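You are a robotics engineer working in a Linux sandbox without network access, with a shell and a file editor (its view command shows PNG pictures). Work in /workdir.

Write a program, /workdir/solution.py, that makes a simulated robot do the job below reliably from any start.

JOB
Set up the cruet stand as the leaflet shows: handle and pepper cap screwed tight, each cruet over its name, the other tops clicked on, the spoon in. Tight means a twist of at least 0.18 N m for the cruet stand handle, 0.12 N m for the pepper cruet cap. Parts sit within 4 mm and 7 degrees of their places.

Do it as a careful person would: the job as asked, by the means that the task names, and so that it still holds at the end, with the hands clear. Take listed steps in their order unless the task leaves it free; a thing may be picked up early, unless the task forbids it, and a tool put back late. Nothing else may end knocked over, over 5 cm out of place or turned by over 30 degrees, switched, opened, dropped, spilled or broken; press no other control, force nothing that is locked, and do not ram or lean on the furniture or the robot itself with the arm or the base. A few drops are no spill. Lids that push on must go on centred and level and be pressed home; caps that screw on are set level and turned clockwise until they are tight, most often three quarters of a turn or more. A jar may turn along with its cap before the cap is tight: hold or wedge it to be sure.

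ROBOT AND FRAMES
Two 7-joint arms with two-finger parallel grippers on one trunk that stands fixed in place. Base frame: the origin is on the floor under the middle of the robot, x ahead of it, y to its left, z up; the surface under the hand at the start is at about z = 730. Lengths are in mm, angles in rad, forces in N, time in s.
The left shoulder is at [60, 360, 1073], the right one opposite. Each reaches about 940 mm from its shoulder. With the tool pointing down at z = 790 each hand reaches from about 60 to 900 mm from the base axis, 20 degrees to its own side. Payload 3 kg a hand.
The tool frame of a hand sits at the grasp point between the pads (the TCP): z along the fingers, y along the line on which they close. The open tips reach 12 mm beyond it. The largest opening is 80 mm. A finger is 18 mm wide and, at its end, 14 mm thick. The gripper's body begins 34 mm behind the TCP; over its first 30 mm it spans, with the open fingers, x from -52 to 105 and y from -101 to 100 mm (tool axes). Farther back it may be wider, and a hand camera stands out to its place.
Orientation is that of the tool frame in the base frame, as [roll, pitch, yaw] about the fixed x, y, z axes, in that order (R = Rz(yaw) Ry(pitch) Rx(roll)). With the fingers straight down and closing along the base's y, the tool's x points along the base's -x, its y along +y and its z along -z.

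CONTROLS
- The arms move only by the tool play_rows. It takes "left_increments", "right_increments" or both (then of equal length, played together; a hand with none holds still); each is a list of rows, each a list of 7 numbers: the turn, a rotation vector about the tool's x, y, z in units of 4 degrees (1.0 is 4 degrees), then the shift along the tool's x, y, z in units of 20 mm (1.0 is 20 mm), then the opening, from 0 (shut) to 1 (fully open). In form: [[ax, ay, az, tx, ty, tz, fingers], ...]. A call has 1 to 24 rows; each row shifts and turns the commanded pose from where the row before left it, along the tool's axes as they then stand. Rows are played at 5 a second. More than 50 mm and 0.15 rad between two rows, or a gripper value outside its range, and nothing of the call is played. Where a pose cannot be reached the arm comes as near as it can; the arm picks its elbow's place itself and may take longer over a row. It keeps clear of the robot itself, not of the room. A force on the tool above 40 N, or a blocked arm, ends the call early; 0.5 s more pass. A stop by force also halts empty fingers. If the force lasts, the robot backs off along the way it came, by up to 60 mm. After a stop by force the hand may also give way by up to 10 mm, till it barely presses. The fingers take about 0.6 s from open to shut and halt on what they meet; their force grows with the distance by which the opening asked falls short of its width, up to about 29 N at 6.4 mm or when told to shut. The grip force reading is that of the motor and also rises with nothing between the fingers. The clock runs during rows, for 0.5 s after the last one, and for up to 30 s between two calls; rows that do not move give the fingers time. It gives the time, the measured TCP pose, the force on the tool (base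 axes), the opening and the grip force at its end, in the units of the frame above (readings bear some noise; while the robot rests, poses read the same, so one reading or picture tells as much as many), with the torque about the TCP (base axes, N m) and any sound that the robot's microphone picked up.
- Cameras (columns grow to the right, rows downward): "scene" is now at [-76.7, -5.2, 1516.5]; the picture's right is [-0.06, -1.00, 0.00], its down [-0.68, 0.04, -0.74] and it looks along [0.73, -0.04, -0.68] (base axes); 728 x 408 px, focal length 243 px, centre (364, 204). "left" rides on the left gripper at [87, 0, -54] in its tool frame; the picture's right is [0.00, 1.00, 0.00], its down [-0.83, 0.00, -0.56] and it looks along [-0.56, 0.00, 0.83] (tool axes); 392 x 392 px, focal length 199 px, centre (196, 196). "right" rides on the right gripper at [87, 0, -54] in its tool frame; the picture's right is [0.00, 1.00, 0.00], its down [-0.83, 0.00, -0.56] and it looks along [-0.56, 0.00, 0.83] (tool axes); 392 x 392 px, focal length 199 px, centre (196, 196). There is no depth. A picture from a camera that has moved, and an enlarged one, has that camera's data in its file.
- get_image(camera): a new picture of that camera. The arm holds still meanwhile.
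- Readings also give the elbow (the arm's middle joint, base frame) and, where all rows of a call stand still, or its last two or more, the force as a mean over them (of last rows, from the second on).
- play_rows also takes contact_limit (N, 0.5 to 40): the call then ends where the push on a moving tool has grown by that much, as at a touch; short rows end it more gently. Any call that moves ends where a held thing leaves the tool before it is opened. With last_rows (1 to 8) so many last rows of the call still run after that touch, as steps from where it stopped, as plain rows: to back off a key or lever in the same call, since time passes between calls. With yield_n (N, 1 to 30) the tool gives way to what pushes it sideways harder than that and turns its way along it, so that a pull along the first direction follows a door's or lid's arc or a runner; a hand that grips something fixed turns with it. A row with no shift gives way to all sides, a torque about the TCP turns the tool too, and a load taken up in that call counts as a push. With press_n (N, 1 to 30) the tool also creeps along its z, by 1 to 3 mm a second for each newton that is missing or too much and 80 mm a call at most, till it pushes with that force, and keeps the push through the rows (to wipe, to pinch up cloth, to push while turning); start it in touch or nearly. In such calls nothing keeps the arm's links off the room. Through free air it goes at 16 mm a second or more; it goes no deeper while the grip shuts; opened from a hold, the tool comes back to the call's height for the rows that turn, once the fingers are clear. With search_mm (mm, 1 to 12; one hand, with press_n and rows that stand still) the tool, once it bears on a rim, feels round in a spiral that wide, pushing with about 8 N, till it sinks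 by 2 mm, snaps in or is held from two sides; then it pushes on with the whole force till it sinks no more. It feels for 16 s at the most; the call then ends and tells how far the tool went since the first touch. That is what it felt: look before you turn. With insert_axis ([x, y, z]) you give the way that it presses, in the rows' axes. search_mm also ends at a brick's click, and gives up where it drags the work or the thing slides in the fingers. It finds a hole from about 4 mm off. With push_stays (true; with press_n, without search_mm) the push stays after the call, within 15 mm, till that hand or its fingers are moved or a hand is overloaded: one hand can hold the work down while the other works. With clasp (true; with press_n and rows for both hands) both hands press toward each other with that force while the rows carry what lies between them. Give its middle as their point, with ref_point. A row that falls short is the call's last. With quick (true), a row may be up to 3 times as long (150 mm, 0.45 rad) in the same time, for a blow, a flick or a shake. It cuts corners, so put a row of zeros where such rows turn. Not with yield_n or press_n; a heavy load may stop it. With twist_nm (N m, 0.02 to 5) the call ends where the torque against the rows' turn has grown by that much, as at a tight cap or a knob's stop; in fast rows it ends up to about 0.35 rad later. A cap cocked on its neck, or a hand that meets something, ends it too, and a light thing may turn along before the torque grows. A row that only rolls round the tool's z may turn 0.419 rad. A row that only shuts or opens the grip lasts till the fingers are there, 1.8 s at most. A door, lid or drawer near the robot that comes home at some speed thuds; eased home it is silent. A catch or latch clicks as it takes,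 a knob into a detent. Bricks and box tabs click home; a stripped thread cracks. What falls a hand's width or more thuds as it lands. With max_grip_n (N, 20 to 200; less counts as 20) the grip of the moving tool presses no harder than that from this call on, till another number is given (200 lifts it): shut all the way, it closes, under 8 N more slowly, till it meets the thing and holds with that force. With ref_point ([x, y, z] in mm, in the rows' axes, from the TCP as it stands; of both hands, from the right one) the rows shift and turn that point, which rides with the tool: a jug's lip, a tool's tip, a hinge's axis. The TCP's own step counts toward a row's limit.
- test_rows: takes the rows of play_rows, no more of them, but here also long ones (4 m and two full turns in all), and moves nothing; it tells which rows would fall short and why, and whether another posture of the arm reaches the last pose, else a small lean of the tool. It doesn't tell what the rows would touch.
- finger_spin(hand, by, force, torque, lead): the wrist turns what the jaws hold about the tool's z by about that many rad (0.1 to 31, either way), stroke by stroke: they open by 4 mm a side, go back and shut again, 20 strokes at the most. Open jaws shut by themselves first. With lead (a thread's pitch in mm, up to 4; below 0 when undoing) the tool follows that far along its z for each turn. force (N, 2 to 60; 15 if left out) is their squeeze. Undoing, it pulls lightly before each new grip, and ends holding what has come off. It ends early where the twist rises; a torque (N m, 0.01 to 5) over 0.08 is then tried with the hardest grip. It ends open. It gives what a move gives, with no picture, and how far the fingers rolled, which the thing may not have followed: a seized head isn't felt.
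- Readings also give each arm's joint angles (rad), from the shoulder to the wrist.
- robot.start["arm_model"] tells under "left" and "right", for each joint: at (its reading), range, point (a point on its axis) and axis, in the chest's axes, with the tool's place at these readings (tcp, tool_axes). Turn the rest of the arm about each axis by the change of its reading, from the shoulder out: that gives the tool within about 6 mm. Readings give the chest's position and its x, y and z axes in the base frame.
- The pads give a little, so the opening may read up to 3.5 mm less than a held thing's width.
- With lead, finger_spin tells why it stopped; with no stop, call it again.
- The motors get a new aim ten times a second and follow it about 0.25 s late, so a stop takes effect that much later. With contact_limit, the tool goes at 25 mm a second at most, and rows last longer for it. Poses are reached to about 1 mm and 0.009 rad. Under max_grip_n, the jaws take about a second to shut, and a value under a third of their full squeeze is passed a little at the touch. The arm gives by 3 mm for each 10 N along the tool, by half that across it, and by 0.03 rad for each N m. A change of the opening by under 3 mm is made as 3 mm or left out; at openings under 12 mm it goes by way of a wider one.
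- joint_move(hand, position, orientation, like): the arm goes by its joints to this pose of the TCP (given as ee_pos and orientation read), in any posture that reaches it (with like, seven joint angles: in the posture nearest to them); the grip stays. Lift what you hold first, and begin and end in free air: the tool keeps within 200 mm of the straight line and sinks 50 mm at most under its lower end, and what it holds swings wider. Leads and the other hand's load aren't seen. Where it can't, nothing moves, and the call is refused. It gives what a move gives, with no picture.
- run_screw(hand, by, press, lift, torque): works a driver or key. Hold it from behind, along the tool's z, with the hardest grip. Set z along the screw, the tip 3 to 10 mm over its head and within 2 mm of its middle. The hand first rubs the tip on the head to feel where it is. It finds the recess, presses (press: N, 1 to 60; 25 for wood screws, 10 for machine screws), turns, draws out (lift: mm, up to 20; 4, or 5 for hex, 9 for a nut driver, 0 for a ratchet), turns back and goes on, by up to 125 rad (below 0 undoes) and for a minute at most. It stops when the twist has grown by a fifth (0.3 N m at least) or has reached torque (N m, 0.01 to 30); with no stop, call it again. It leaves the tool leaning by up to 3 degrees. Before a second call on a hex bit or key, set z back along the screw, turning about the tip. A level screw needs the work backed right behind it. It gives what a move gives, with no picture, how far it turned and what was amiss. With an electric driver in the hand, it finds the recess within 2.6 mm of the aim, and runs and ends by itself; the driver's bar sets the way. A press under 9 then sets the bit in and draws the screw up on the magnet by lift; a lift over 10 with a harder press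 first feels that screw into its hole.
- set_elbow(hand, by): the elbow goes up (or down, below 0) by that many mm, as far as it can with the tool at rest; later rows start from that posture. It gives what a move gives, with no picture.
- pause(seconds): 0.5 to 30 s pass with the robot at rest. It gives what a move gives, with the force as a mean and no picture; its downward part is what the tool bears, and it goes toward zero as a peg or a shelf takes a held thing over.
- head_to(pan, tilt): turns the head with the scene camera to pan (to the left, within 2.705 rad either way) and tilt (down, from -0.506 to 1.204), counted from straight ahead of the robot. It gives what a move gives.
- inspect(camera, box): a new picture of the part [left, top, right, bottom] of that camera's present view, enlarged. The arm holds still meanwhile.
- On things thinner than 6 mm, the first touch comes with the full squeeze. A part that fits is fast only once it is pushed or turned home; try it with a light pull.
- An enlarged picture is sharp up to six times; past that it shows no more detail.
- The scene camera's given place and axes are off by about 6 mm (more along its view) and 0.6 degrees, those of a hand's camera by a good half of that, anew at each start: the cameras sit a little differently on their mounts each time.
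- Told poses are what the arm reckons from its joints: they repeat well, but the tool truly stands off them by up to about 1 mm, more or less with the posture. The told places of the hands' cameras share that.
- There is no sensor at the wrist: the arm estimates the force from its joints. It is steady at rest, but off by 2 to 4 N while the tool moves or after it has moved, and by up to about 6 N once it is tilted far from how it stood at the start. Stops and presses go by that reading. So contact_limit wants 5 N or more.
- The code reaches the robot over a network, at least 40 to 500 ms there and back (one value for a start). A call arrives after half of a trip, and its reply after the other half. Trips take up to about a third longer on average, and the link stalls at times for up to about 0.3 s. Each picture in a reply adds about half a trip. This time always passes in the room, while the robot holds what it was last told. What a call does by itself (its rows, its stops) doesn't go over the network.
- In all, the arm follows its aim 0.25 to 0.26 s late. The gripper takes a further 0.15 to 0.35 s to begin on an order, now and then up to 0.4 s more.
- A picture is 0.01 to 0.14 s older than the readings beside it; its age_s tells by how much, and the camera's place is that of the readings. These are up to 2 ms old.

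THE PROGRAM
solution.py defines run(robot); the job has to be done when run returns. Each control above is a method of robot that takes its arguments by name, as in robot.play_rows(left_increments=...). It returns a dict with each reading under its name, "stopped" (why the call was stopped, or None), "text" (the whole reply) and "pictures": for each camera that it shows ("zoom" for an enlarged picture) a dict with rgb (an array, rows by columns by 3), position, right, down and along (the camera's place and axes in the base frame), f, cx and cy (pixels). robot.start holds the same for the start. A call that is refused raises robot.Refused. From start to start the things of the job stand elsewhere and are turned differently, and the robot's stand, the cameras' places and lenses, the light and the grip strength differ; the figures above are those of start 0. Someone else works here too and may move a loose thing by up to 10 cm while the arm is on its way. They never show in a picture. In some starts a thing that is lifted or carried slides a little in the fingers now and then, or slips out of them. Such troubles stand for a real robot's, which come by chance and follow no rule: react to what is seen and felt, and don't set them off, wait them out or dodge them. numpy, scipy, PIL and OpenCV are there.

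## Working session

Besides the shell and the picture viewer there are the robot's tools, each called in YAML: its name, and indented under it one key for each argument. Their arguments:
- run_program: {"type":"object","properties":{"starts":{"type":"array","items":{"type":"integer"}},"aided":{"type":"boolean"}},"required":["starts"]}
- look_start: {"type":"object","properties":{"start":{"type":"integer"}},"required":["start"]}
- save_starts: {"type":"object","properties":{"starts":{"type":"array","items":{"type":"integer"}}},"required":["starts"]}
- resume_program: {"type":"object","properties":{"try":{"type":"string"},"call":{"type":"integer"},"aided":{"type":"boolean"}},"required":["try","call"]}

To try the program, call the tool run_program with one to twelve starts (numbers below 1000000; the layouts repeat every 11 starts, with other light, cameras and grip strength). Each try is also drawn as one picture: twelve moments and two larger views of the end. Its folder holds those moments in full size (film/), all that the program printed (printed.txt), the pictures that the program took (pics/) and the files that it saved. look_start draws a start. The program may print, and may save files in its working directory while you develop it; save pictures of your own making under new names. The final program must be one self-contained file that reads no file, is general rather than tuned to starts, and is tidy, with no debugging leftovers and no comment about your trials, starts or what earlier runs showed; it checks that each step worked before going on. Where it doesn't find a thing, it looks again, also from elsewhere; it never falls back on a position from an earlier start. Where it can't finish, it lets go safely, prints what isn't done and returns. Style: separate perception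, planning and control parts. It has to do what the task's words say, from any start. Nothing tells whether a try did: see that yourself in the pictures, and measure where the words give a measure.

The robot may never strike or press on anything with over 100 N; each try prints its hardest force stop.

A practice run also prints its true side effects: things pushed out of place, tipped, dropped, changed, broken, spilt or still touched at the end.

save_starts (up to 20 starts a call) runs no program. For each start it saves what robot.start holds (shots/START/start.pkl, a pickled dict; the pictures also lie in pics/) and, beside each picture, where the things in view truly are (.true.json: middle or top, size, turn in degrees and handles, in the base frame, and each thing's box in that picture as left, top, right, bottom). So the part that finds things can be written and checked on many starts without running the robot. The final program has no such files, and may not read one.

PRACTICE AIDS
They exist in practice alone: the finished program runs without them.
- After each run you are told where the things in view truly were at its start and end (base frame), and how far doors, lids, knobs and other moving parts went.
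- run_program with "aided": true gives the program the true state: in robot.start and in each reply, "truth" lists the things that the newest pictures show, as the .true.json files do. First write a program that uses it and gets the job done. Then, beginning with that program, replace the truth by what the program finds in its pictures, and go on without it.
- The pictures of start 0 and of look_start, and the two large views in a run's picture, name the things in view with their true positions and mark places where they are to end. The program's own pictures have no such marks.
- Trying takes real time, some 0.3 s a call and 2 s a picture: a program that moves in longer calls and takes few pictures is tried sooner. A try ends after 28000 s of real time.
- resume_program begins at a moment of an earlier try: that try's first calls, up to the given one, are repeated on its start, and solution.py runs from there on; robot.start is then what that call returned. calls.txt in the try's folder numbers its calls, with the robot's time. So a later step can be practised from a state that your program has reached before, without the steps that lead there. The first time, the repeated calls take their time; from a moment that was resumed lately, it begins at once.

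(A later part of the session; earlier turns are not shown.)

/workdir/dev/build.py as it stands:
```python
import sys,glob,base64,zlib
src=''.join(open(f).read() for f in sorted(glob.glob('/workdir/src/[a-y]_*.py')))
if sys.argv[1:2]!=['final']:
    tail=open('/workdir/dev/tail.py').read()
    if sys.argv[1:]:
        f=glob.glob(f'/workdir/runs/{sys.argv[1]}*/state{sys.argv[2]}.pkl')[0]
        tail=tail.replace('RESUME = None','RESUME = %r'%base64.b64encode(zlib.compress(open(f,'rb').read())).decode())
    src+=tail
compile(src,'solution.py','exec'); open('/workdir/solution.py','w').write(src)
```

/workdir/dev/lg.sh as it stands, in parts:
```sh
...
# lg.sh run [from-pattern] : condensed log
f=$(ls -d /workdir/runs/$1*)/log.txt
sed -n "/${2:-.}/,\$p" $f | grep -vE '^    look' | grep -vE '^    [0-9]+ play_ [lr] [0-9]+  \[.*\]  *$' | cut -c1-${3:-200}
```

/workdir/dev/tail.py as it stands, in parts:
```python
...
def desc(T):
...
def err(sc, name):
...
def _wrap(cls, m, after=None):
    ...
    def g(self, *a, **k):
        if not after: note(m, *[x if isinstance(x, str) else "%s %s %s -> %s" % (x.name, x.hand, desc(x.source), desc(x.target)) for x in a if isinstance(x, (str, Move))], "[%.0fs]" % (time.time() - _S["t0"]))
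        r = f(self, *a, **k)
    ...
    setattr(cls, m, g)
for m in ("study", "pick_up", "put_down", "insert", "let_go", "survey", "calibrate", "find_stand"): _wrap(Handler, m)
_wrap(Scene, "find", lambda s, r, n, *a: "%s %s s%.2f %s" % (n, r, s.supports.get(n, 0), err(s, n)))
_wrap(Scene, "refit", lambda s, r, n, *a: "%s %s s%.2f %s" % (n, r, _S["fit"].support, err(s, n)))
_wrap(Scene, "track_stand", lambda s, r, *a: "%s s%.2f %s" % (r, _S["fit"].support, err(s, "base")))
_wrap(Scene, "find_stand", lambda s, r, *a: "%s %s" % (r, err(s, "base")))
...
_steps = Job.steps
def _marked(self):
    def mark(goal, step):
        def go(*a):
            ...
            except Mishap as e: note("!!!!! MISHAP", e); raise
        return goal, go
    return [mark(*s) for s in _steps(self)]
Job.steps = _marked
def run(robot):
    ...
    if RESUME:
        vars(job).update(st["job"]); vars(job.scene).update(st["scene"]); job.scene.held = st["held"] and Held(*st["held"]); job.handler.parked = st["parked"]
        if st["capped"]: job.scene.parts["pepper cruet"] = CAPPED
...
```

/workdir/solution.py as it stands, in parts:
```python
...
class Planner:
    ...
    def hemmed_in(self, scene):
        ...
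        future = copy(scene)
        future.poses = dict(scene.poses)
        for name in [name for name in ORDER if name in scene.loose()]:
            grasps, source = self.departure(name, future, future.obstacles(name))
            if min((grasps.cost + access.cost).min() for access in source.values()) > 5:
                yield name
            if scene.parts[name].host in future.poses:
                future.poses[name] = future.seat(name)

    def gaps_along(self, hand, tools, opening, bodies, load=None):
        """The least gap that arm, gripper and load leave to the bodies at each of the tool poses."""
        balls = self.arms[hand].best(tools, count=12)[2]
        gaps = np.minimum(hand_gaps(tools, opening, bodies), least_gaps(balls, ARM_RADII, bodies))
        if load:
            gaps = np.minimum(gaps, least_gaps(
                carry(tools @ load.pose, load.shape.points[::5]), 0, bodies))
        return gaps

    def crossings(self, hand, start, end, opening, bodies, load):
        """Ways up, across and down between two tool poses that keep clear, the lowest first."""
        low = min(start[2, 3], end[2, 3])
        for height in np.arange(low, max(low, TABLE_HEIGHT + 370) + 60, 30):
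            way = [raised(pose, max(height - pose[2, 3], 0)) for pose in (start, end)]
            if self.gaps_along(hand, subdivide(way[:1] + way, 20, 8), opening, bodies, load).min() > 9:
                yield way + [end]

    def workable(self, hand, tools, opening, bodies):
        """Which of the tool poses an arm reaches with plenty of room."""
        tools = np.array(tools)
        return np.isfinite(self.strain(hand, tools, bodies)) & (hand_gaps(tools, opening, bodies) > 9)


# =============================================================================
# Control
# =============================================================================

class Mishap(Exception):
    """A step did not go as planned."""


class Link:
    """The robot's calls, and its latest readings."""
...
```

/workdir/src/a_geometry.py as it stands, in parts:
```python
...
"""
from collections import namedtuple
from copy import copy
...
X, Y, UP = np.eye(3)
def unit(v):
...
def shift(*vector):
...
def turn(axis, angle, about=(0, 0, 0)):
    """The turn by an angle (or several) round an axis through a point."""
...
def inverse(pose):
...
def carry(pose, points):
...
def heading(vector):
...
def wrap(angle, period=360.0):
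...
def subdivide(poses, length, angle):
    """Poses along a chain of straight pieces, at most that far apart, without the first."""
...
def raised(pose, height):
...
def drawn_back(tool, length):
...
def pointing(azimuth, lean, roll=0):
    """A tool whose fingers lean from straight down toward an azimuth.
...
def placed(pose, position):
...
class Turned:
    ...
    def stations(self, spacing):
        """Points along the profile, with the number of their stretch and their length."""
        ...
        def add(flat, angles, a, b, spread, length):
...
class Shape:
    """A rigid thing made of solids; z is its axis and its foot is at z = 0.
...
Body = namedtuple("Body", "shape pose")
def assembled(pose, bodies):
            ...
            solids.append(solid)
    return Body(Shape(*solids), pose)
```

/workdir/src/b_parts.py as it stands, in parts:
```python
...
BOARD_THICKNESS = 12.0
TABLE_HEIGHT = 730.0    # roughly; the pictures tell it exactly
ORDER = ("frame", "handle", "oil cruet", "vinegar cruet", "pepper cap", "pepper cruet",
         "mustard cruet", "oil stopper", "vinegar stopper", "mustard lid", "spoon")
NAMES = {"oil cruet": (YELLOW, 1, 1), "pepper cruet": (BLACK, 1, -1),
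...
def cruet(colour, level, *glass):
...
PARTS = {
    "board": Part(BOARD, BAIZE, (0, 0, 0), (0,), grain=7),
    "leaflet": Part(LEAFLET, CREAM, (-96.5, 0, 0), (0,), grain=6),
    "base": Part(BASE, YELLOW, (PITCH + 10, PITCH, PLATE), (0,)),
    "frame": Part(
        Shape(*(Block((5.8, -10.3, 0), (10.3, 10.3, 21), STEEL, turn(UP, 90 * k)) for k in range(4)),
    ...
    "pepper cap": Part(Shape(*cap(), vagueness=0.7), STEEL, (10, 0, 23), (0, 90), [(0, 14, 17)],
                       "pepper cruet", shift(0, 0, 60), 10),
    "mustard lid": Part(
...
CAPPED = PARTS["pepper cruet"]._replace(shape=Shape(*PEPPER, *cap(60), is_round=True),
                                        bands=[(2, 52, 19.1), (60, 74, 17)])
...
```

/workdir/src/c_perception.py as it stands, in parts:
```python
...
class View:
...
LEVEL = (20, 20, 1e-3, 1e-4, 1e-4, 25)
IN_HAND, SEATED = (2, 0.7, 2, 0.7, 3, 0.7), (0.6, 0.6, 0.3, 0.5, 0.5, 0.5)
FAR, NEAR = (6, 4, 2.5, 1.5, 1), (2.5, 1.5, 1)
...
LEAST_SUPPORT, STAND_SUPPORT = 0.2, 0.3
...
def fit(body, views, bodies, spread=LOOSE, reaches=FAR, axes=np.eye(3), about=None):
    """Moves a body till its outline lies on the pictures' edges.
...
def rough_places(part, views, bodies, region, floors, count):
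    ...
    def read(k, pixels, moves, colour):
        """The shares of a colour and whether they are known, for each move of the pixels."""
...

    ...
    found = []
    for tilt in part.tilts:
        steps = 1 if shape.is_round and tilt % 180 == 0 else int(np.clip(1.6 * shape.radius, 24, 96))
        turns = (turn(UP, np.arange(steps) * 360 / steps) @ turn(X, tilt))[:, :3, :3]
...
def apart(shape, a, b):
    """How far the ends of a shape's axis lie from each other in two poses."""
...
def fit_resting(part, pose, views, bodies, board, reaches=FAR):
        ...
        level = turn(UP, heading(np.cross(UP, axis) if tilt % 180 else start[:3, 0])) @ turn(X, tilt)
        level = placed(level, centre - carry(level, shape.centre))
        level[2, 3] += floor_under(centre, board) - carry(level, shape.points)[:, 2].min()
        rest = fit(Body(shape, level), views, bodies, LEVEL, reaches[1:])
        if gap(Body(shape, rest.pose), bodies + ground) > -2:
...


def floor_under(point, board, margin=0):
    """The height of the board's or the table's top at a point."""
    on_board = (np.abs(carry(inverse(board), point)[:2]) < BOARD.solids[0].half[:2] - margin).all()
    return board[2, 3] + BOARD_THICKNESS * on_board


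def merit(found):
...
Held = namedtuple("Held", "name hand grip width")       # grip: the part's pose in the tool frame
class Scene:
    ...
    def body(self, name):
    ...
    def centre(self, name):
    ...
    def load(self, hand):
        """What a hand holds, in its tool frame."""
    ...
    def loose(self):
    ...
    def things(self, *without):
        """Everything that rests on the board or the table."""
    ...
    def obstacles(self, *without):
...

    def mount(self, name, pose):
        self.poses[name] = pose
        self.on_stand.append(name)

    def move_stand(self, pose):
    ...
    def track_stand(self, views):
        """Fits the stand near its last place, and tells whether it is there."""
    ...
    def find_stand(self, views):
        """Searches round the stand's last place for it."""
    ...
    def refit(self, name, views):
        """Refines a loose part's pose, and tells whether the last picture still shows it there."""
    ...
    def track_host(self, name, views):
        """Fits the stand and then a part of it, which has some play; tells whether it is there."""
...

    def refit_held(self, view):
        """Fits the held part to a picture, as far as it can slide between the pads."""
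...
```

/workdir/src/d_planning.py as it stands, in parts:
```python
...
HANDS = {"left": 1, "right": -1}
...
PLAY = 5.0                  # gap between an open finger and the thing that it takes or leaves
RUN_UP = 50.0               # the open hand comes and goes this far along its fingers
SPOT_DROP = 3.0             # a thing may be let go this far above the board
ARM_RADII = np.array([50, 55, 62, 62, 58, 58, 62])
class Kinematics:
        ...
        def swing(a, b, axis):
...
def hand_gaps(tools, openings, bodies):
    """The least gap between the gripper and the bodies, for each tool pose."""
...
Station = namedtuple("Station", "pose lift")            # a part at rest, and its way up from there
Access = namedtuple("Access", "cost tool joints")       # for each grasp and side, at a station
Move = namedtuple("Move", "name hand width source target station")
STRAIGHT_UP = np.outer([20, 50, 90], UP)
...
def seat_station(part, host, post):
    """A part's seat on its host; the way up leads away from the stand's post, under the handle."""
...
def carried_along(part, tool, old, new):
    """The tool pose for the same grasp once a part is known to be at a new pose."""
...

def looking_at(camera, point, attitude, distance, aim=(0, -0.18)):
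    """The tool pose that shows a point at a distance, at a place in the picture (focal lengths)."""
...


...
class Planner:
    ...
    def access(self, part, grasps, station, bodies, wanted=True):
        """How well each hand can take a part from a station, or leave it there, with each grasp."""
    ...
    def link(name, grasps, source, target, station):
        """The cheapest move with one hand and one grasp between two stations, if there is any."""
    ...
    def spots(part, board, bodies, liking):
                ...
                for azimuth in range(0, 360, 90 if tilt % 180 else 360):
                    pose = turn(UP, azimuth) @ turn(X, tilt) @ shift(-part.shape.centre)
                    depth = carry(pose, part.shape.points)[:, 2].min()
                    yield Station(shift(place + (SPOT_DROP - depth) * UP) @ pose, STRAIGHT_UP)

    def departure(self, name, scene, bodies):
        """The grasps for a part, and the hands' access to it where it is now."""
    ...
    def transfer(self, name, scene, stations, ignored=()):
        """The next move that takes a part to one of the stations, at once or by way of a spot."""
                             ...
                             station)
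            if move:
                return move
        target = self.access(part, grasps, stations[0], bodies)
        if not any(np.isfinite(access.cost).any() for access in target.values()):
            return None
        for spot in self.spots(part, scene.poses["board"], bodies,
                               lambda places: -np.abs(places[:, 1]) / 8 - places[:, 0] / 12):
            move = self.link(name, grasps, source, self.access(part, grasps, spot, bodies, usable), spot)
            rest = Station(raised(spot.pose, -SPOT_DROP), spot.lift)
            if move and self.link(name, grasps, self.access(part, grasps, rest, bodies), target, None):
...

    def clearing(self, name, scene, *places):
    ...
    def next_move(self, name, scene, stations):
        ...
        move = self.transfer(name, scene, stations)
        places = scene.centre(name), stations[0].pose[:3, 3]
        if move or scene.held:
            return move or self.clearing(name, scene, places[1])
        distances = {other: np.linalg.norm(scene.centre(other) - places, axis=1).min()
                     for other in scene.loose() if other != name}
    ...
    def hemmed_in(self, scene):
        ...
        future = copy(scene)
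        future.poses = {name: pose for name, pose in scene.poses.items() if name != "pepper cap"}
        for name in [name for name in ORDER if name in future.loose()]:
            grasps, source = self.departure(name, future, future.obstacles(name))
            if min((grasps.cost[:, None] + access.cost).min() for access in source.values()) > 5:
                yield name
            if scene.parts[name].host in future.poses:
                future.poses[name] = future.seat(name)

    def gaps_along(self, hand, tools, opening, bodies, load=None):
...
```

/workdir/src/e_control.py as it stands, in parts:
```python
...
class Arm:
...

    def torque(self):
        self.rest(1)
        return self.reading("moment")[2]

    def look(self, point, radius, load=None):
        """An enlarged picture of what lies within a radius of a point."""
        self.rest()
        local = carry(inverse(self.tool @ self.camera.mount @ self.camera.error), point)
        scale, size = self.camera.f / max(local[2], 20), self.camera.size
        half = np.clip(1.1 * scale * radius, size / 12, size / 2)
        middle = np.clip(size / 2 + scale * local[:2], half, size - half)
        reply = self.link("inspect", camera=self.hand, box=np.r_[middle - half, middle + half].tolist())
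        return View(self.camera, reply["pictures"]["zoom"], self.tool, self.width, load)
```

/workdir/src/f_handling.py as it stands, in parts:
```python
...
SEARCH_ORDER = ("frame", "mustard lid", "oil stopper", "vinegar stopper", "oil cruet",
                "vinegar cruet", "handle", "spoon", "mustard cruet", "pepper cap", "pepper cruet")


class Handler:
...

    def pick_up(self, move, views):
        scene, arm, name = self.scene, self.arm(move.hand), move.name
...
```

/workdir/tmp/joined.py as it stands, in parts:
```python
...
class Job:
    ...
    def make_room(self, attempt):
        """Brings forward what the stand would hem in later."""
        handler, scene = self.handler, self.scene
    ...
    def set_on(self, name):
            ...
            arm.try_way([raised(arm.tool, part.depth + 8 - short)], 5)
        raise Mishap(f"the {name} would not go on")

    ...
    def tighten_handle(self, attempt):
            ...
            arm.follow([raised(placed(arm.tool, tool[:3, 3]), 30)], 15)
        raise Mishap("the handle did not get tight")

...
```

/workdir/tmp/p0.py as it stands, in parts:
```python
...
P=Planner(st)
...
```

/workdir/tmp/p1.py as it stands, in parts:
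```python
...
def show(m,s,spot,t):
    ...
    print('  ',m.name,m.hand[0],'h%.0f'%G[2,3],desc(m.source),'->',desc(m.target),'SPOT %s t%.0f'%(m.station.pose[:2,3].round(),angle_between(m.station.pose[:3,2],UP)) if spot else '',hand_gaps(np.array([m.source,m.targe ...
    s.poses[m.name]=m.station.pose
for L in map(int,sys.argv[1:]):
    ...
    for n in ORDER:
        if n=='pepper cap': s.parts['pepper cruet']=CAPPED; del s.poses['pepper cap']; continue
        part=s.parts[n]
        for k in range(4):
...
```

```bash
cd /workdir && python - <<'E'
import re
def sub(f,a,b,n=1):
    s=open('src/'+f).read(); assert s.count(a)>=1,(f,a); open('src/'+f,'w').write(s.replace(a,b,n))
# ---- geometry
sub('a_geometry.py','''    return Body(Shape(*solids), pose)


''','''    return Body(Shape(*solids), pose)


def lowered(shape, pose, floor):
    """The pose moved straight down, or up, till the shape touches a floor."""
    return raised(pose, floor - carry(pose, shape.points)[:, 2].min())
''')
# ---- parts
sub('b_parts.py','''ORDER = ("frame", "handle", "oil cruet", "vinegar cruet", "pepper cap", "pepper cruet",
         "mustard cruet", "oil stopper", "vinegar stopper", "mustard lid", "spoon")''',
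'''CRUETS = ("oil cruet", "vinegar cruet", "pepper cruet", "mustard cruet")
TOPS = ("oil stopper", "vinegar stopper", "mustard lid")
ORDER = ("frame", "handle", *CRUETS, *TOPS, "spoon")''')
sub('b_parts.py','"pepper cruet", shift(0, 0, 60), 10)','"pepper cruet", shift(0, 0, 66), 4)')
# ---- perception
sub('c_perception.py','''        level = placed(level, centre - carry(level, shape.centre))
        level[2, 3] += floor_under(centre, board) - carry(level, shape.points)[:, 2].min()
''','''        level = lowered(shape, placed(level, centre - carry(level, shape.centre)),
                        floor_under(centre, board))
''')
sub('c_perception.py','''    def mount(self, name, pose):
        self.poses[name] = pose
        self.on_stand.append(name)
''','''    def drop(self, tool):
        """Notes that the held part has left the hand, and so lies somewhere below."""
        name, pose = self.held.name, tool @ self.held.grip
        floor = floor_under(pose[:3, 3], self.poses["board"])
        self.poses[name], self.held = lowered(self.parts[name].shape, pose, floor), None
''')
sub('c_perception.py','''    def refit_held(self, view):''','''    def is_seated(self, name, views, tolerance=3.0):
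        """Fits a part at its seat, and tells whether it sits there."""
        shape, seat = self.parts[name].shape, self.seat(name)
        found = fit(Body(shape, seat), views, self.things(name), UNSURE)
        if found.support > LEAST_SUPPORT:
            self.poses[name] = found.pose
        return found.support > LEAST_SUPPORT and apart(shape, found.pose, seat) < tolerance

    def has_risen(self, name, view, height):
        """Whether a picture shows a part higher up rather than where it stood."""
        stood, risen = (fit(Body(self.parts[name].shape, raised(self.poses[name], rise)), [view],
                            self.things(name), IN_HAND, NEAR) for rise in (0, height))
        return merit(risen) > merit(stood)

    def refit_held(self, view):''')
sub('c_perception.py','IN_HAND, SEATED = (2, 0.7, 2, 0.7, 3, 0.7), (0.6, 0.6, 0.3, 0.5, 0.5, 0.5)','IN_HAND = (2, 0.7, 2, 0.7, 3, 0.7)\nSEATED, UNSURE = (0.6, 0.6, 0.3, 0.5, 0.5, 0.5), (1.5, 1.5, 2, 2, 2, 2)')
sub('c_perception.py','''def floor_under(point, board, margin=0):''','''def floor_under(point, board):''')
sub('c_perception.py','half[:2] - margin).all()','half[:2]).all()')
# ---- planning
sub('d_planning.py','SPOT_DROP = 3.0             # a thing may be let go this far above the board','DROPS = (3.0, 10.0)         # how far above the board a thing may be let go: as a rule, and at most\nCAP_GRIP, CAP_STROKE = 75.0, 110.0      # the fingers\' height on the pepper cruet, and their turn')
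sub('d_planning.py','''        for tilt in part.tilts:
            needed''','''        for drop, tilt in product(DROPS, part.tilts):
            if drop > DROPS[0] and not tilt:
                continue
            needed''')
sub('d_planning.py','''                    pose = turn(UP, azimuth) @ turn(X, tilt) @ shift(-part.shape.centre)
                    depth = carry(pose, part.shape.points)[:, 2].min()
                    yield Station(shift(place + (SPOT_DROP - depth) * UP) @ pose, STRAIGHT_UP)''','''                    pose = shift(place) @ turn(UP, azimuth) @ turn(X, tilt) @ shift(-part.shape.centre)
                    yield Station(lowered(part.shape, pose, place[2] + drop), STRAIGHT_UP)''')
sub('d_planning.py','''        for spot in self.spots(part, scene.poses["board"], bodies,
                               lambda places: -np.abs(places[:, 1]) / 8 - places[:, 0] / 12):''','''        board = scene.poses["board"]
        for spot in self.spots(part, board, bodies,
                               lambda places: -np.abs(places[:, 1]) / 8 - places[:, 0] / 12):''')
sub('d_planning.py','rest = Station(raised(spot.pose, -SPOT_DROP), spot.lift)','rest = Station(lowered(part.shape, spot.pose, board[2, 3] + BOARD_THICKNESS), spot.lift)')
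sub('d_planning.py','''        places = scene.centre(name), stations[0].pose[:3, 3]
        if move or scene.held:
            return move or self.clearing(name, scene, places[1])
''','''        if move:
            return move
        places = scene.centre(name), stations[0].pose[:3, 3]
''')
sub('d_planning.py','''        future.poses = {name: pose for name, pose in scene.poses.items() if name != "pepper cap"}
        for name in [name for name in ORDER if name in future.loose()]:
            grasps, source = self.departure(name, future, future.obstacles(name))
            if min((grasps.cost[:, None] + access.cost).min() for access in source.values()) > 5:
                yield name
            if scene.parts[name].host in future.poses:
                future.poses[name] = future.seat(name)
''','''        future.poses = dict(scene.poses)
        for name in [name for name in ORDER if name in future.loose()]:
            bodies = future.obstacles(name)
            if name != "handle" and "handle" in future.poses:
                bodies.append(Body(PARTS["handle"].shape, future.poses["handle"] @ turn(UP, -35)))
            grasps, source = self.departure(name, future, bodies)
            if sum((grasps.cost[:, None] + access.cost < 5).sum() for access in source.values()) < 3:
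                yield name
            if scene.parts[name].host in future.poses:
                future.poses[name] = future.seat(name)

    def open_above(self, pose, scene):
        """Whether the pepper cruet, at a pose, stands where the right hand can turn a cap on it."""
        tools = from_above(pose) @ turn(UP, np.linspace(0, CAP_STROKE, 6))
        return pose[2, 2] > 0.99 and self.workable(
            "right", [*tools, raised(tools[0], 135), raised(tools[-1], 135)], 44,
            scene.obstacles("pepper cruet", "pepper cap")).all()

    def capping_spots(self, scene):
        """Stations for the pepper cruet that are open above, best to the right of the stand."""
        best = scene.centre("base") + (-90, -160, 0)
        spots = self.spots(scene.parts["pepper cruet"], scene.poses["board"],
                           scene.obstacles("pepper cruet"),
                           lambda places: -np.linalg.norm(places - best, axis=1) / 3)
        return [spot for spot in spots if self.open_above(spot.pose, scene)]

    def meeting(self, grip, bodies):
        """Where the right hand holds the cruet up, and where the left hand then takes its body."""
        for place in ((600, -60, 1010), (540, -60, 1010), (540, -60, 1070), (600, -60, 1090)):
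            upper = placed(pointing(60, 0), place)
            lower = side_grip(upper @ grip)
            if self.workable("left", [drawn_back(lower, back) for back in (0, 70, 150)], 70, bodies).all():
                return upper
        return None

    def escape(self, hand, tool, opening, bodies, load, post):
        """The freest way up and away from where a hand is."""
        aside, back = shift(30 * unit((tool[:3, 3] - post) * (1, 1, 0))), drawn_back(tool, RUN_UP)
        ways = [[back, raised(back, 60)]] * (not load) + [[raised(tool, 90)]]
        ways += [[raised(tool, rise), *(aside @ raised(tool, rise + more) for more in (10, 50))]
                 for rise in (5, 20, 46)]
        return max(ways, key=lambda way: np.minimum(6, self.gaps_along(
            hand, subdivide([tool, *way], 6, 8), opening, bodies, load)).min().round())
''')
sub('d_planning.py','''def looking_at(''','''def from_above(cruet):
    """The right hand's pose on the pepper cap at the start of a stroke."""
    return placed(pointing(70, 0), cruet[:3, 3] + CAP_GRIP * UP)


def side_grip(cruet):
    """The left hand's pose on the body of the lifted pepper cruet."""
    return drawn_back(placed(pointing(-75, 105), carry(cruet, 18 * UP)), 3)


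def looking_at(''')
# ---- control
sub('e_control.py','''    def torque(self):
        self.rest(1)
        return self.reading("moment")[2]
''','''    def torque(self):
        self.rest(1)
        return self.reading("moment")[2]

    def spin(self, torque):
        """Screws on what the open fingers surround, and tells whether the twist rose."""
        reply = self.link("finger_spin", hand=self.hand, by=9.0, force=25, torque=torque, lead=4.0)
        self.opening = self.width
        return "twist" in (reply["stopped"] or "")

    def twist_home(self, width, torque, push=0):
        """Turns a seated thread on by small steps toward a torque, and gives the torque reached.

        That is what the reading falls by as the fingers open, which is free of the joints' friction.
        """
        opening, pushing = self.opening, dict(press_n=push, push_stays=True) if push else {}
        self.shut_on(width)
        self.twist(1, 0.25, **pushing)
        slack = self.torque()
        for _ in range(7):
            self.twist(2, 1, **pushing)
            held = self.torque()
            if held - slack > torque:
                break
        if push:
            self.press(1)
        self.open_to(opening)
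        return held - self.torque()
''')
# ---- handling
s=open('src/f_handling.py').read()
i=s.index('    def pick_up('); s=s[:i]+'''    def reach_for(self, move, views):
        """Brings the open fingers round a part, with two more looks at it on the way."""
        scene, arm, name = self.scene, self.arm(move.hand), move.name
        part, planned, ready = scene.parts[name], scene.poses[name], drawn_back(move.source, RUN_UP)
        arm.open_to(move.width + 2 * PLAY)
        self.travel(arm, raised(ready, 85), ready, move.source, raised(move.source, 90))
        for pose in (raised(ready, 85), ready):
            arm.follow([pose])
            views = views + [self.look(arm, scene.centre(name), part.shape.radius + 20)]
            if not scene.refit(name, views):
                raise Mishap(f"the {name} is no longer where it was")
        tool = carried_along(part, move.source, planned, scene.poses[name])
        if hand_gaps(tool[None], arm.opening, scene.obstacles(name))[0] < 1:
            raise Mishap(f"the {name} lies otherwise than it seemed")
        arm.follow([drawn_back(tool, RUN_UP - 10), drawn_back(tool, 8)], 5, contact_limit=8)
        arm.follow([tool], 4, contact_limit=8)
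        return tool

    def lift(self, arm, name, width, tool):
        """Shuts the fingers on a part and lifts it a little; gives a picture of it."""
        arm.shut_on(width)
        self.scene.held = Held(name, arm.hand, inverse(tool) @ self.scene.poses[name], width)
        arm.follow([raised(tool, FIRST_LIFT)], 8)
        return self.check_load(arm)

    def pick_up(self, move, views):
        self.lift(self.arms[move.hand], move.name, move.width, self.reach_for(move, views))

    def check_load(self, arm):
        """Makes sure that the part is still in the hand, and finds how it sits there."""
        held = self.scene.held
        arm.check_width(held.width)
        shape = self.scene.parts[held.name].shape
        view = self.look(arm, carry(arm.tool @ held.grip, shape.centre), shape.radius + 25)
        self.scene.refit_held(view)
        return view

    def let_go(self, arm):
        """Opens the fingers and draws the hand back along them."""
        held, tool = self.scene.held, arm.tool
        self.scene.poses[held.name], self.scene.held = tool @ held.grip, None
        arm.open_to(held.width + 2 * PLAY)
        arm.follow([drawn_back(tool, RUN_UP)], 10)

    def put_down(self, move):
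        if not move:
            raise Mishap(f"no spot was found for the {self.scene.held.name}")
        arm, tool = self.arms[move.hand], move.target
        self.travel(arm, raised(tool, 40), tool, drawn_back(tool, RUN_UP))
        self.check_load(arm)
        tool = carried_along(self.scene.parts[move.name], tool, tool @ self.scene.held.grip,
                             move.station.pose)
        arm.follow([raised(tool, 16)], 10)
        arm.try_way([raised(tool, -DROPS[1] - 5)], 2, contact_limit=6)
        self.let_go(arm)

    def aim(self, arm, views, tool):
        """Looks at the stand and the held part, and gives the tool's pose for the part's seat."""
        scene, name = self.scene, self.scene.held.name
        host = scene.parts[name].host
        arm.check_width(scene.held.width)
        on_stand = host in scene.on_stand
        views.append(self.look(arm, scene.seat(name)[:3, 3], 75 if on_stand else 50))
        scene.refit_held(views[-1])
        if not (scene.track_host(host, views) if on_stand else scene.refit(host, views)):
            raise Mishap(f"the {host} is no longer where it was")
        return carried_along(scene.parts[name], tool, tool @ scene.held.grip, scene.seat(name))

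    def insert(self, move):
        """Lowers the held part toward its seat till it bears; gives the tool's pose for the seat."""
        arm, tool, lift, views = self.arms[move.hand], move.target, move.station.lift, []
        entry, hover, above = (shift(offset) for offset in lift[1:4])
        self.travel(arm, above @ tool, hover @ tool, entry @ tool, tool, drawn_back(tool, RUN_UP))
        for offset in (hover, entry):
            tool = self.aim(arm, views, tool)
            arm.follow([offset @ tool], 10)
        tool = self.aim(arm, views, tool)
        arm.follow([entry @ tool], 3)
        arm.try_way([raised(tool, -4)], 2, contact_limit=6)
        return tool

    def bring(self, name, stations):
        """Takes a part, by way of other spots if need be, and gives the move to one of the stations."""
        for _ in range(8):
            views = self.study(name)
            wanted = stations()
            move = wanted and self.planner.next_move(name, self.scene, wanted)
            if not move:
                raise Mishap(f"no way was found to handle the {name}")
            self.pick_up(move, views)
            move = self.planner.transfer(move.name, self.scene, [move.station]) or move
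            if any(move.station is station for station in wanted):
                return move
            self.put_down(move)
        raise Mishap(f"the {name} did not get there")

    def recover(self):
        """After a mishap: frees the hands, finds the stand again and lays down what is held."""
        scene = self.scene
        if "board" not in scene.poses or "base" not in scene.poses:
            return
        for hand in [hand for hand in HANDS if hand not in self.parked]:
            arm = self.arms[hand]
            arm.rest()
            if scene.load(hand) and arm.width < 1.5:
                scene.drop(arm.tool)
            if scene.load(hand):
                scene.held = scene.held._replace(width=arm.width + 1)
            else:
                arm.open_to(max(arm.opening, arm.width + 2 * PLAY * (not arm.opening)))
            arm.try_way(self.planner.escape(hand, arm.tool, arm.width, scene.obstacles(),
                                            scene.load(hand), scene.centre("base")), 5, contact_limit=10)
        self.find_stand()
        if scene.held:
            self.check_load(self.arms[scene.held.hand])
            self.put_down(self.planner.clearing(scene.held.name, scene, scene.centre("base")))
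'''
s=s.replace('''"mustard cruet", "pepper cap", "pepper cruet")
''','''"mustard cruet", "pepper cap", "pepper cruet")
FIRST_LIFT = 30.0
''',1)
open('src/f_handling.py','w').write(s)
E
cat > src/g_job.py <<'E'


# =============================================================================
# The job
# =============================================================================

HANDLE_TWIST, CAP_TWIST = 0.18, 0.12    # N m asked for
SURE, SPARE = 0.05, 0.10                # N m on top: what has to be read, and what is aimed at
BOW_GRIP, BOW_WIDTH = 109.0, 7.6        # height of the fingers on the handle, and its thickness
CAP_WIDTH, CRUET_WIDTH = 34.0, 38.0
ATTEMPTS = 6


class Job:
    """The steps in their order; one that fails its check is tried again."""

    def __init__(self, robot):
        self.handler = Handler(robot)
        self.scene, self.planner = self.handler.scene, self.handler.planner
        self.done, self.failures = set(), Counter()

    def steps(self):
        def mounting(*names):
            return {f"mount the {name}": partial(self.mount, name) for name in names}

        return {"find the things": self.look_round, "make room": self.make_room,
                **mounting("frame", "handle"), "tighten the handle": self.tighten_handle,
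                "set the cap on": self.set_cap_on, "start the cap": self.start_cap,
                "tighten the cap": self.tighten_cap, **mounting(*CRUETS, *TOPS, "spoon"),
                "check the stand": self.review}

    def look_round(self):
        self.handler.get_bearings(self.failures["find the things"] % 3)
        self.handler.survey(SEARCH_ORDER)

    def make_room(self):
        """Brings forward what the stand would hem in later."""
        handler, scene = self.handler, self.scene
        for name in list(self.planner.hemmed_in(scene)):
            views = handler.study(name)
            move = self.planner.clearing(name, scene, scene.centre("base"))
            if move:
                handler.pick_up(move, views)
                handler.put_down(move)

    def seat_of(self, name):
        scene, part = self.scene, self.scene.parts[name]
        return [seat_station(part, scene.poses[part.host], scene.centre("base"))]

    def set_on(self, name):
        """Takes a part to its seat, presses it home if it clicks, lets go and checks it."""
        handler, scene = self.handler, self.scene
        move = handler.bring(name, partial(self.seat_of, name))
        arm, part = handler.arms[move.hand], scene.parts[name]
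        for _ in range(3):
            tool = handler.insert(move)
            short = arm.tool[2, 3] - tool[2, 3]
            print(name, "short", round(short, 1))
            if name in TOPS:
                for force in (10, 18, 26):
                    arm.press(force)
                arm.press(1)
                break
            if short < max(part.depth / 4, 2.5):
                break
            arm.try_way([raised(arm.tool, max(part.depth + 8 - short, 10))], 5)
        else:
            raise Mishap(f"the {name} would not go on")
        handler.let_go(arm)
        views = [handler.look(arm, scene.centre(name), 70)]
        arm.follow([raised(arm.tool, 85)])
        views.append(handler.look(arm, scene.centre(name), 70))
        if part.host in scene.on_stand:
            scene.track_host(part.host, views)
        if not scene.is_seated(name, views):
            print(f"the {name} does not sit in its place")

    def mount(self, name):
        self.set_on(name)
        self.scene.on_stand.append(name)

    def tighten_handle(self):
        """Turns the bow from above, stroke by stroke, pushing so that the base stays put."""
        handler, scene, arm = self.handler, self.scene, self.handler.arm("right")
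        arm.open_to(30)
        seated = False
        for stroke in range(14):
            azimuth = wrap(heading(scene.poses["handle"][:3, 0]) - 50, 180) + 50
            angle = min(180, azimuth + 140)
            tool = placed(pointing(azimuth, 0), scene.seat("handle")[:3, 3] + BOW_GRIP * UP)
            if stroke:
                arm.twist(heading(-arm.tool[:3, 0]) - azimuth, 20)
            else:
                handler.travel(arm, raised(tool, 30), tool, *(tool @ turn(UP, [angle / 2, angle])))
            if not scene.track_stand([handler.look(arm, scene.centre("base"), 90)]):
                raise Mishap("the stand is no longer where it was")
            tool = placed(tool, scene.seat("handle")[:3, 3] + BOW_GRIP * UP)
            arm.follow([raised(tool, 25), tool], 8, contact_limit=8)
            if seated:
                torque = arm.twist_home(BOW_WIDTH, HANDLE_TWIST + SPARE, 15)
                print("handle", torque)
                seated = torque > 0.08
            else:
                torque, seated = 0, arm.stroke(BOW_WIDTH, angle)
            scene.poses["handle"] = placed(turn(UP, heading(arm.tool[:3, 0])), scene.seat("handle")[:3, 3])
            arm.follow([raised(placed(arm.tool, tool[:3, 3]), 30)], 15)
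            if torque > HANDLE_TWIST + SURE:
                scene.poses["handle"] = raised(scene.poses["handle"], -3)
                return
        raise Mishap("the handle did not get tight")

    def stand_free(self):
        """Gets the pepper cruet to stand where a hand can work on it from above; gives pictures."""
        handler, scene, name = self.handler, self.scene, "pepper cruet"
        for _ in range(3):
            views = handler.study(name)
            if self.planner.open_above(scene.poses[name], scene):
                return views
            handler.put_down(handler.bring(name, partial(self.planner.capping_spots, scene)))
        raise Mishap("the pepper cruet does not stand free")

    def cap_move(self):
        return Move("pepper cruet", "right", CAP_WIDTH, from_above(self.scene.poses["pepper cruet"]))

    def set_cap_on(self):
        self.stand_free()
        self.set_on("pepper cap")

    def start_cap(self):
        """Gives the cap its first turns, and lifts it to see that the cruet comes along."""
        handler, scene, arm = self.handler, self.scene, self.handler.arms["right"]
        views = handler.study("pepper cruet")
        if not scene.is_seated("pepper cap", views, 7.5):
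            self.done.remove("set the cap on")
            raise Mishap("the cap is not on the cruet")
        tool = handler.reach_for(self.cap_move(), views)
        for _ in range(3):
            arm.stroke(CAP_WIDTH, CAP_STROKE)
            tool = raised(tool, -1)
            arm.follow([placed(arm.tool, tool[:3, 3] + 10 * UP), raised(tool, 10), tool], 10, 8)
        scene.poses["pepper cap"] = raised(scene.seat("pepper cap"), -3.5)
        view = handler.lift(arm, "pepper cap", CAP_WIDTH, tool)
        if not scene.has_risen("pepper cruet", view, FIRST_LIFT):
            self.done.remove("set the cap on")
            raise Mishap("the cap's thread has not taken")
        scene.parts["pepper cruet"] = CAPPED
        scene.held = Held("pepper cruet", "right", scene.held.grip @ shift(0, 0, -60), CAP_WIDTH)
        del scene.poses["pepper cap"]

    def tighten_cap(self):
        """Holds the cruet up in the left hand while the right one screws the cap home."""
        handler, scene, name = self.handler, self.scene, "pepper cruet"
        left, right = handler.arms["left"], handler.arms["right"]
        if not scene.held:
            views = self.stand_free()
            handler.pick_up(self.cap_move(), views)
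        meeting = self.planner.meeting(scene.held.grip, scene.obstacles())
        if meeting is None:
            raise Mishap("the hands have no room to meet")
        handler.travel(right, meeting)
        handler.check_load(right)
        grip = side_grip(scene.poses[name])
        away = raised(drawn_back(grip, 200), 50)
        left.open_to(70)
        handler.swing(left, away, grip)
        handler.parked.discard("left")
        try:
            left.follow([drawn_back(grip, 70)])
            left.follow([grip], 5, contact_limit=8)
            left.shut_on(CRUET_WIDTH)
            torque = 0
            for _ in range(4):
                if torque < CAP_TWIST + SURE:
                    right.open_to(CAP_WIDTH + 2 * PLAY)
                    right.spin(CAP_TWIST + SPARE)
                    torque = right.twist_home(CAP_WIDTH, CAP_TWIST + SPARE)
                    print("cap", torque)
        finally:
            right.open_to(0)
            right.rest()
            left.open_to(70)
            left.try_way([drawn_back(left.tool, 70), away])
        if torque < CAP_TWIST + SURE:
            raise Mishap("the cap did not get tight")
        self.done.add("tighten the cap")
        scene.held = scene.held._replace(grip=placed(scene.held.grip, (0, 0, CAP_GRIP - 4)))
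        handler.park("left")
        handler.check_load(right)
        handler.put_down(self.planner.transfer(name, scene, self.seat_of(name)))

    def review(self):
        pass

    def run(self):
        steps, troubled = self.steps(), False
        while goals := [goal for goal in steps if goal not in self.done]:
            try:
                if troubled:
                    self.handler.recover()
                troubled = False
                steps[goals[0]]()
                self.done.add(goals[0])
            except Mishap as mishap:
                print(f"While trying to {goals[0]}: {mishap}.")
                troubled = True
                self.failures[goals[0]] += 1
                if self.failures[goals[0]] >= 1:
                    break
        else:
            self.handler.park(*HANDS)


def run(robot):
    Job(robot).run()
E
python - <<'E'
def sub(f,a,b,n=1):
    s=open('/workdir/'+f).read(); assert s.count(a)>=1,(f,a); open('/workdir/'+f,'w').write(s.replace(a,b,n))
sub('src/a_geometry.py','import namedtuple','import Counter, namedtuple')
sub('src/d_planning.py','"name hand width source target station")','"name hand width source target station", defaults=(None, None))')
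sub('src/e_control.py','''    def torque(self):''','''    def stroke(self, width, angle):
        """Grips, turns under a light push and opens again; tells whether the twist rose."""
        opening = self.opening
        self.shut_on(width)
        self.press(10, 4)
        reply = self.twist(angle, 7.5, press_n=10, twist_nm=0.18)
        self.open_to(opening)
        return bool(reply["stopped"])

    def torque(self):''')
sub('dev/tail.py','''    def mark(goal, step):''','''    def mark(goal, step):''')
sub('dev/tail.py','''        return goal, go
    return [mark(*s) for s in _steps(self)]''','''        return goal, go
    return dict(mark(*s) for s in _steps(self).items())''')
sub('dev/tail.py','"study", "pick_up",','"study", "reach_for", "recover",')
sub('dev/tail.py','''"%s %s %s -> %s" % (x.name, x.hand, desc(x.source), desc(x.target))''','''"%s %s %s -> %s" % (x.name, x.hand, desc(x.source), x.target is not None and desc(x.target))''')
sub('dev/tail.py','''_wrap(Scene, "track_stand"''','''_wrap(Scene, "is_seated", lambda s, r, n, *a: "%s %s s%.2f seen %.0f off %s %.1f %s" % (n, r, _S["fit"].support, _S["fit"].seen, _S["fit"].pose[:3, 3] - s.seat(n)[:3, 3], apart(s.parts[n].shape, _S["fit"].pose, s.seat(n)), err(s, n)))
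_wrap(Scene, "has_risen", lambda s, r, n, *a: "%s %s s%.2f" % (n, r, _S["fit"].support))
_wrap(Scene, "track_stand"''')
sub('dev/tail.py','''vars(job).update(st["job"]);''','''vars(job).update(st["job"]); job.done = set(job.done) if isinstance(job.done, set) else set(list(_steps(job))[:len(job.done)]);''')
sub('tmp/p1.py','''        if n=='pepper cap': s.parts['pepper cruet']=CAPPED; del s.poses['pepper cap']; continue
''','''        if n=='oil cruet':
            c='pepper cruet'
            for k in range(4):
                if P.open_above(s.poses[c],s): break
                t=time.time(); w=P.capping_spots(s); m=w and P.next_move(c,s,w)
                if not m: print('  capping NO PLAN',len(w)); break
                show(m,s,1,t)
            for k in range(4):
                t=time.time(); stn=seat_station(s.parts['pepper cap'],s.poses[c],s.centre('base')); m=P.next_move('pepper cap',s,[stn])
                if m is None: print('   cap NO PLAN'); break
                show(m,s,m.station is not stn,t)
                if m.station is stn: break
            s.parts[c]=CAPPED; del s.poses['pepper cap']; s.held=Held(c,'right',inverse(from_above(s.poses[c]))@s.poses[c],34)
            up=P.meeting(s.held.grip,s.obstacles()); print('   meet',up is not None and up[:3,3]); t=time.time()
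            s.poses[c]=up@s.held.grip; m=P.transfer(c,s,[seat_station(s.parts[c],s.poses['base'],s.centre('base'))]); s.held=None
            if m: m=m._replace(source=up); show(m,s,1,t)
            else: print('   put down NO PLAN')
''')
sub('tmp/p1.py','''    s.poses[m.name]=m.station.pose''','''    s.poses[m.name]=lowered(s.parts[m.name].shape,m.station.pose,s.poses['board'][2,3]+12) if spot else m.station.pose''')
E
export OMP_NUM_THREADS=1 OPENBLAS_NUM_THREADS=1; (python tmp/p1.py 0 2 3 4 5 > tmp/o1.txt 2>&1 & python tmp/p1.py 6 7 8 9 10 > tmp/o2.txt 2>&1; wait); grep -hE 'layout|NO PLAN|SPOT|hemmed|meet|Error|line' tmp/o1.txt tmp/o2.txt; ls runs/026_start0; tail -3 runs/026_start0/calls.txt | cut -c1-200;  grep -n '=====' runs/026_start0/log.txt; grep -c REFUSED runs/026_start0/log.txt
```

```text
layout 0
   mustard cruet r h59 az30 l40 r180 -> az60 l40 r180 SPOT [636. 136.] t0 [12. 12.] 3s
   pepper cruet l h46 az-15 l30 r180 -> az-45 l30 r180 SPOT [ 626. -274.] t0 [12. 12.] 4s
   meet [ 540.  -60. 1010.]
   pepper cruet r h75 az60 l0 r0 -> az85 l0 r0 SPOT [634.  46.] t0 [12. 12.] 7s
layout 2
   hemmed mustard lid stays
   handle r h10 az6 l8 r180 -> az-90 l8 r180 SPOT [ 806. -141.] t92 [ 5. 10.] 1s
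   pepper cruet l h47 az-90 l0 r0 -> az-150 l0 r0 SPOT [ 615. -159.] t0 [12. 12.] 2s
   meet [ 600.  -60. 1010.]
   pepper cruet r h75 az60 l0 r0 -> az55 l0 r0 SPOT [ 755. -119.] t0 [12. 12.] 6s
   oil cruet l h83 az0 l20 r180 -> az-30 l20 r180 SPOT [615.  11.] t0 [12. 12.] 8s
   vinegar stopper l h1 az74 l1 r0 -> az4 l15 r0 SPOT [755. -97.] t91 [8. 5.] 5s
   mustard lid r h11 az3 l36 r180 -> az-90 l20 r180 SPOT [ 755. -111.] t90 [ 5. 12.] 4s
   spoon r h25 az144 l5 r0 -> az90 l5 r0 SPOT [ 755. -105.] t95 [ 6. 11.] 8s
layout 3
   handle NO PLAN 4s
   pepper cruet l h47 az-0 l10 r180 -> az-45 l10 r180 SPOT [ 636. -180.] t0 [12. 12.] 2s
   meet [ 600.  -60. 1010.]
   pepper cruet r h75 az60 l0 r0 -> az55 l0 r0 SPOT [636. -40.] t0 [12. 12.] 6s
   vinegar stopper l h22 az-121 l1 r0 -> az4 l15 r180 SPOT [636. -19.] t91 [6. 7.] 4s
layout 4
   oil cruet l h8 az-31 l31 r180 -> az-90 l20 r180 SPOT [795. 381.] t90 [6. 5.] 1s
   handle r h44 az-40 l28 r180 -> az-90 l28 r180 SPOT [ 805. -193.] t92 [4. 7.] 1s
   pepper cruet l h46 az-90 l20 r0 -> az45 l70 r180 SPOT [635. -41.] t0 [12. 12.] 1s
   meet [ 600.  -60. 1010.]
   pepper cruet r h75 az60 l0 r0 -> az55 l0 r0 SPOT [635. -41.] t0 [12. 12.] 6s
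   oil cruet l h8 az-90 l20 r180 -> az90 l20 r180 SPOT [825. 317.] t90 [3. 4.] 7s
layout 5
   oil stopper r h30 az70 l18 r180 -> az-90 l18 r180 SPOT [ 742. -109.] t82 [ 8. 11.] 1s
   pepper cruet l h47 az-0 l10 r180 -> az-45 l10 r180 SPOT [ 631. -101.] t0 [12. 12.] 2s
   meet [ 600.  -60. 1010.]
   pepper cruet r h75 az60 l0 r0 -> az55 l0 r0 SPOT [ 631. -121.] t0 [12. 12.] 5s
   oil stopper r h29 az90 l2 r0 -> az90 l2 r0 SPOT [ 631. -102.] t82 [10. 12.] 4s
   spoon r h23 az141 l7 r180 -> az-90 l5 r180 SPOT [771. -83.] t95 [ 9. 11.] 8s
layout 6
   handle r h13 az3 l18 r180 -> az-90 l18 r180 SPOT [ 805. -223.] t92 [4. 8.] 1s
   pepper cruet l h45 az-92 l10 r0 -> az15 l80 r180 SPOT [635. -41.] t0 [12. 10.] 1s
   meet [ 600.  -60. 1010.]
   pepper cruet r h75 az60 l0 r0 -> az55 l0 r0 SPOT [635. -41.] t0 [12. 12.] 7s
layout 7
   mustard cruet l h43 az-15 l40 r180 -> az45 l40 r180 SPOT [635. 349.] t0 [12. 12.] 2s
   vinegar stopper l h22 az-9 l30 r180 -> az90 l1 r0 SPOT [ 635. -129.] t91 [3. 5.] 1s
   pepper cruet l h72 az30 l50 r180 -> az-30 l50 r180 SPOT [ 775. -171.] t0 [12. 12.] 3s
   meet [ 600.  -60. 1010.]
   pepper cruet r h75 az60 l0 r0 -> az40 l0 r0 SPOT [ 775. -171.] t0 [12. 12.] 6s
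layout 8
   pepper cruet l h46 az-15 l40 r180 -> az75 l40 r180 SPOT [636. 339.] t0 [12. 12.] 3s
   vinegar stopper l h22 az-88 l1 r0 -> az90 l1 r0 SPOT [786. 251.] t91 [6. 9.] 1s
   pepper cruet l h46 az60 l50 r180 -> az-30 l50 r180 SPOT [ 775. -161.] t0 [12. 12.] 3s
   meet [ 600.  -60. 1010.]
   pepper cruet r h75 az60 l0 r0 -> az55 l0 r0 SPOT [635. -41.] t0 [12. 12.] 5s
   spoon r h23 az114 l5 r180 -> az-90 l5 r180 SPOT [ 775. -157.] t95 [ 8. 11.] 10s
layout 9
   handle r h11 az-97 l2 r0 -> az90 l2 r0 SPOT [ 849. -348.] t92 [ 8. 11.] 1s
   pepper cruet l h46 az-15 l40 r180 -> az-30 l40 r180 SPOT [ 637. -167.] t0 [12. 12.] 3s
   meet [ 600.  -60. 1010.]
   pepper cruet r h75 az60 l0 r0 -> az85 l0 r0 SPOT [645.   3.] t0 [12. 12.] 6s
layout 10
   pepper cruet r h72 az15 l50 r180 -> az-75 l50 r180 SPOT [ 726. -240.] t0 [12. 12.] 3s
   vinegar stopper l h1 az1 l1 r0 -> az90 l1 r0 SPOT [784. 192.] t91 [4. 9.] 1s
   mustard lid r h10 az-9 l30 r180 -> az66 l33 r180 SPOT [ 636. -272.] t90 [5. 8.] 1s
   meet [ 600.  -60. 1010.]
   pepper cruet r h75 az60 l0 r0 -> az55 l0 r0 SPOT [635. -90.] t0 [12. 12.] 6s
calls.txt
film
film.png
log.txt
pics
printed.txt
solution.py
state0.pkl
state152.pkl
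state261.pkl
state311.pkl
views.pkl
340 621.2 s pause
341 621.5 s inspect
342 625.5 s play_rows
1:===== the things found (0,) call 0 [0s]
100:===== room made (0,) call 152 [180s]
200:===== the frame in its place (0,) call 261 [309s]
251:===== the handle in its place (0,) call 311 [366s]
0
```

```bash
cd /workdir && sed -n '308,313p' runs/026_start0/calls.txt; sed -n '245,256p' runs/026_start0/log.txt | cut -c1-150; python dev/build.py 026 311
```

```text
308 562.0 s play_rows
309 563.2 s pause
310 563.5 s inspect
311 565.2 s play_rows
312 568.4 s play_rows
313 573.9 s joint_move
    306 play_ r 22 {'contact_limit': 6} [741.  -48.3 809.6] az-1 l0 r0 F [-0.1 -0.4  1.5] Mz 0.07 w 20.8 q [ 1.3 -0.1  0.9  0.5] stopped in row 22 (ri
let_go [363s]
    307 play_ r 3  [741.  -48.3 809.6] az-1 l0 r0 F [ 0.  -0.4  1.7] Mz 0.07 w 30.8 q [ 1.3 -0.1  0.9  0.5]  
    308 play_ r 5  [740.2 -48.4 859.6] az-1 l0 r0 F [-0.8 -0.1 -0.4] Mz 0.03 w 30.8 q [ 1.3 -0.1  1.   0.5]  
    look 310 pic 63
    311 play_ r 4  [741.  -48.2 944.1] az-1 l0 r0 F [-0.1 -0.7 -1. ] Mz -0.04 w 30.8 q [ 1.2 -0.   1.1  0.5]  
===== the handle in its place (0,) call 311 [366s]
study handle [366s]
    312 play_ r 12  [ 569.6  -47.7 1100.3] az-1 l0 r0 F [-1.2 -2.2  0.1] Mz -0.03 w 30.8 q [ 1.8 -0.   1.2  0.6]  
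    313 joint r 0  [ 569.7 -198.7 1100.4] az-0 l32 r180 F [1.3 0.5 0.5] Mz -0.08 w 30.8 q [ 2.5 -0.1  0.4 -2.7]  
    316 play_ r 8  [ 576.5 -197.4  974.9] az0 l32 r180 F [-1.  -0.8 -0.6] Mz -0.01 w 30.8 q [ 2.5 -0.9  0.2 -2. ]  
    look 318 pic 64
```

resume_program:
  try: "026_start0"
  call: 311
  aided: true

```text
start 0: the program ran to its end; ended at 644 s after 43 calls; force stops 0; side effects: cr handle is still touched; picture: runs/027_start0/film.png
truly, at the start (base frame, mm): cruet stand base middle [741.0, -47.0, 782.0], turned -91.0 degrees; cruet ring frame middle [839.0, -381.0, 752.0], turned 88.0 degrees; oil cruet middle [793.0, 218.0, 784.0], turned -1.0 degrees; vinegar cruet middle [622.0, 205.0, 784.0], turned -77.0 degrees; pepper cruet middle [873.0, 84.0, 777.0], turned 131.0 degrees; mustard cruet middle [870.0, -26.0, 774.0], turned 7.0 degrees; mustard spoon middle [851.0, -253.0, 751.0], turned -92.0 degrees; cruet stand handle middle [665.0, -277.0, 749.0], turned 36.0 degrees; oil stopper middle [705.0, 306.0, 752.0], turned 164.0 degrees; vinegar stopper middle [765.0, 67.0, 752.0], turned -2.0 degrees; pepper cruet cap middle [753.0, -216.0, 755.0], turned 173.0 degrees; mustard cruet lid middle [603.0, -395.0, 750.0], turned -141.0 degrees; green baize board middle [741.0, -47.0, 758.0], turned -91.0 degrees
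truly, at the end (base frame, mm): cruet stand base middle [741.0, -47.0, 782.0], turned -91.0 degrees; cruet ring frame middle [741.0, -48.0, 797.0], turned 179.0 degrees; oil cruet middle [793.0, 218.0, 784.0], turned -1.0 degrees; vinegar cruet middle [622.0, 205.0, 784.0], turned -77.0 degrees; pepper cruet middle [855.0, 131.0, 777.0], turned 117.0 degrees; mustard cruet middle [755.0, 153.0, 774.0], turned -8.0 degrees; mustard spoon middle [851.0, -253.0, 751.0], turned -92.0 degrees; cruet stand handle middle [741.0, -47.0, 892.0], turned 132.0 degrees; oil stopper middle [705.0, 306.0, 752.0], turned 164.0 degrees; vinegar stopper middle [858.0, 271.0, 752.0], turned -84.0 degrees; pepper cruet cap middle [753.0, -216.0, 755.0], turned 173.0 degrees; mustard cruet lid middle [603.0, -395.0, 750.0], turned -141.0 degrees; green baize board middle [741.0, -47.0, 758.0], turned -91.0 degrees; cruet stand leaflet middle [1077.0, -16.0, 863.0], turned -105.0 degrees
While trying to mount the handle: the base is no longer where it was.
```

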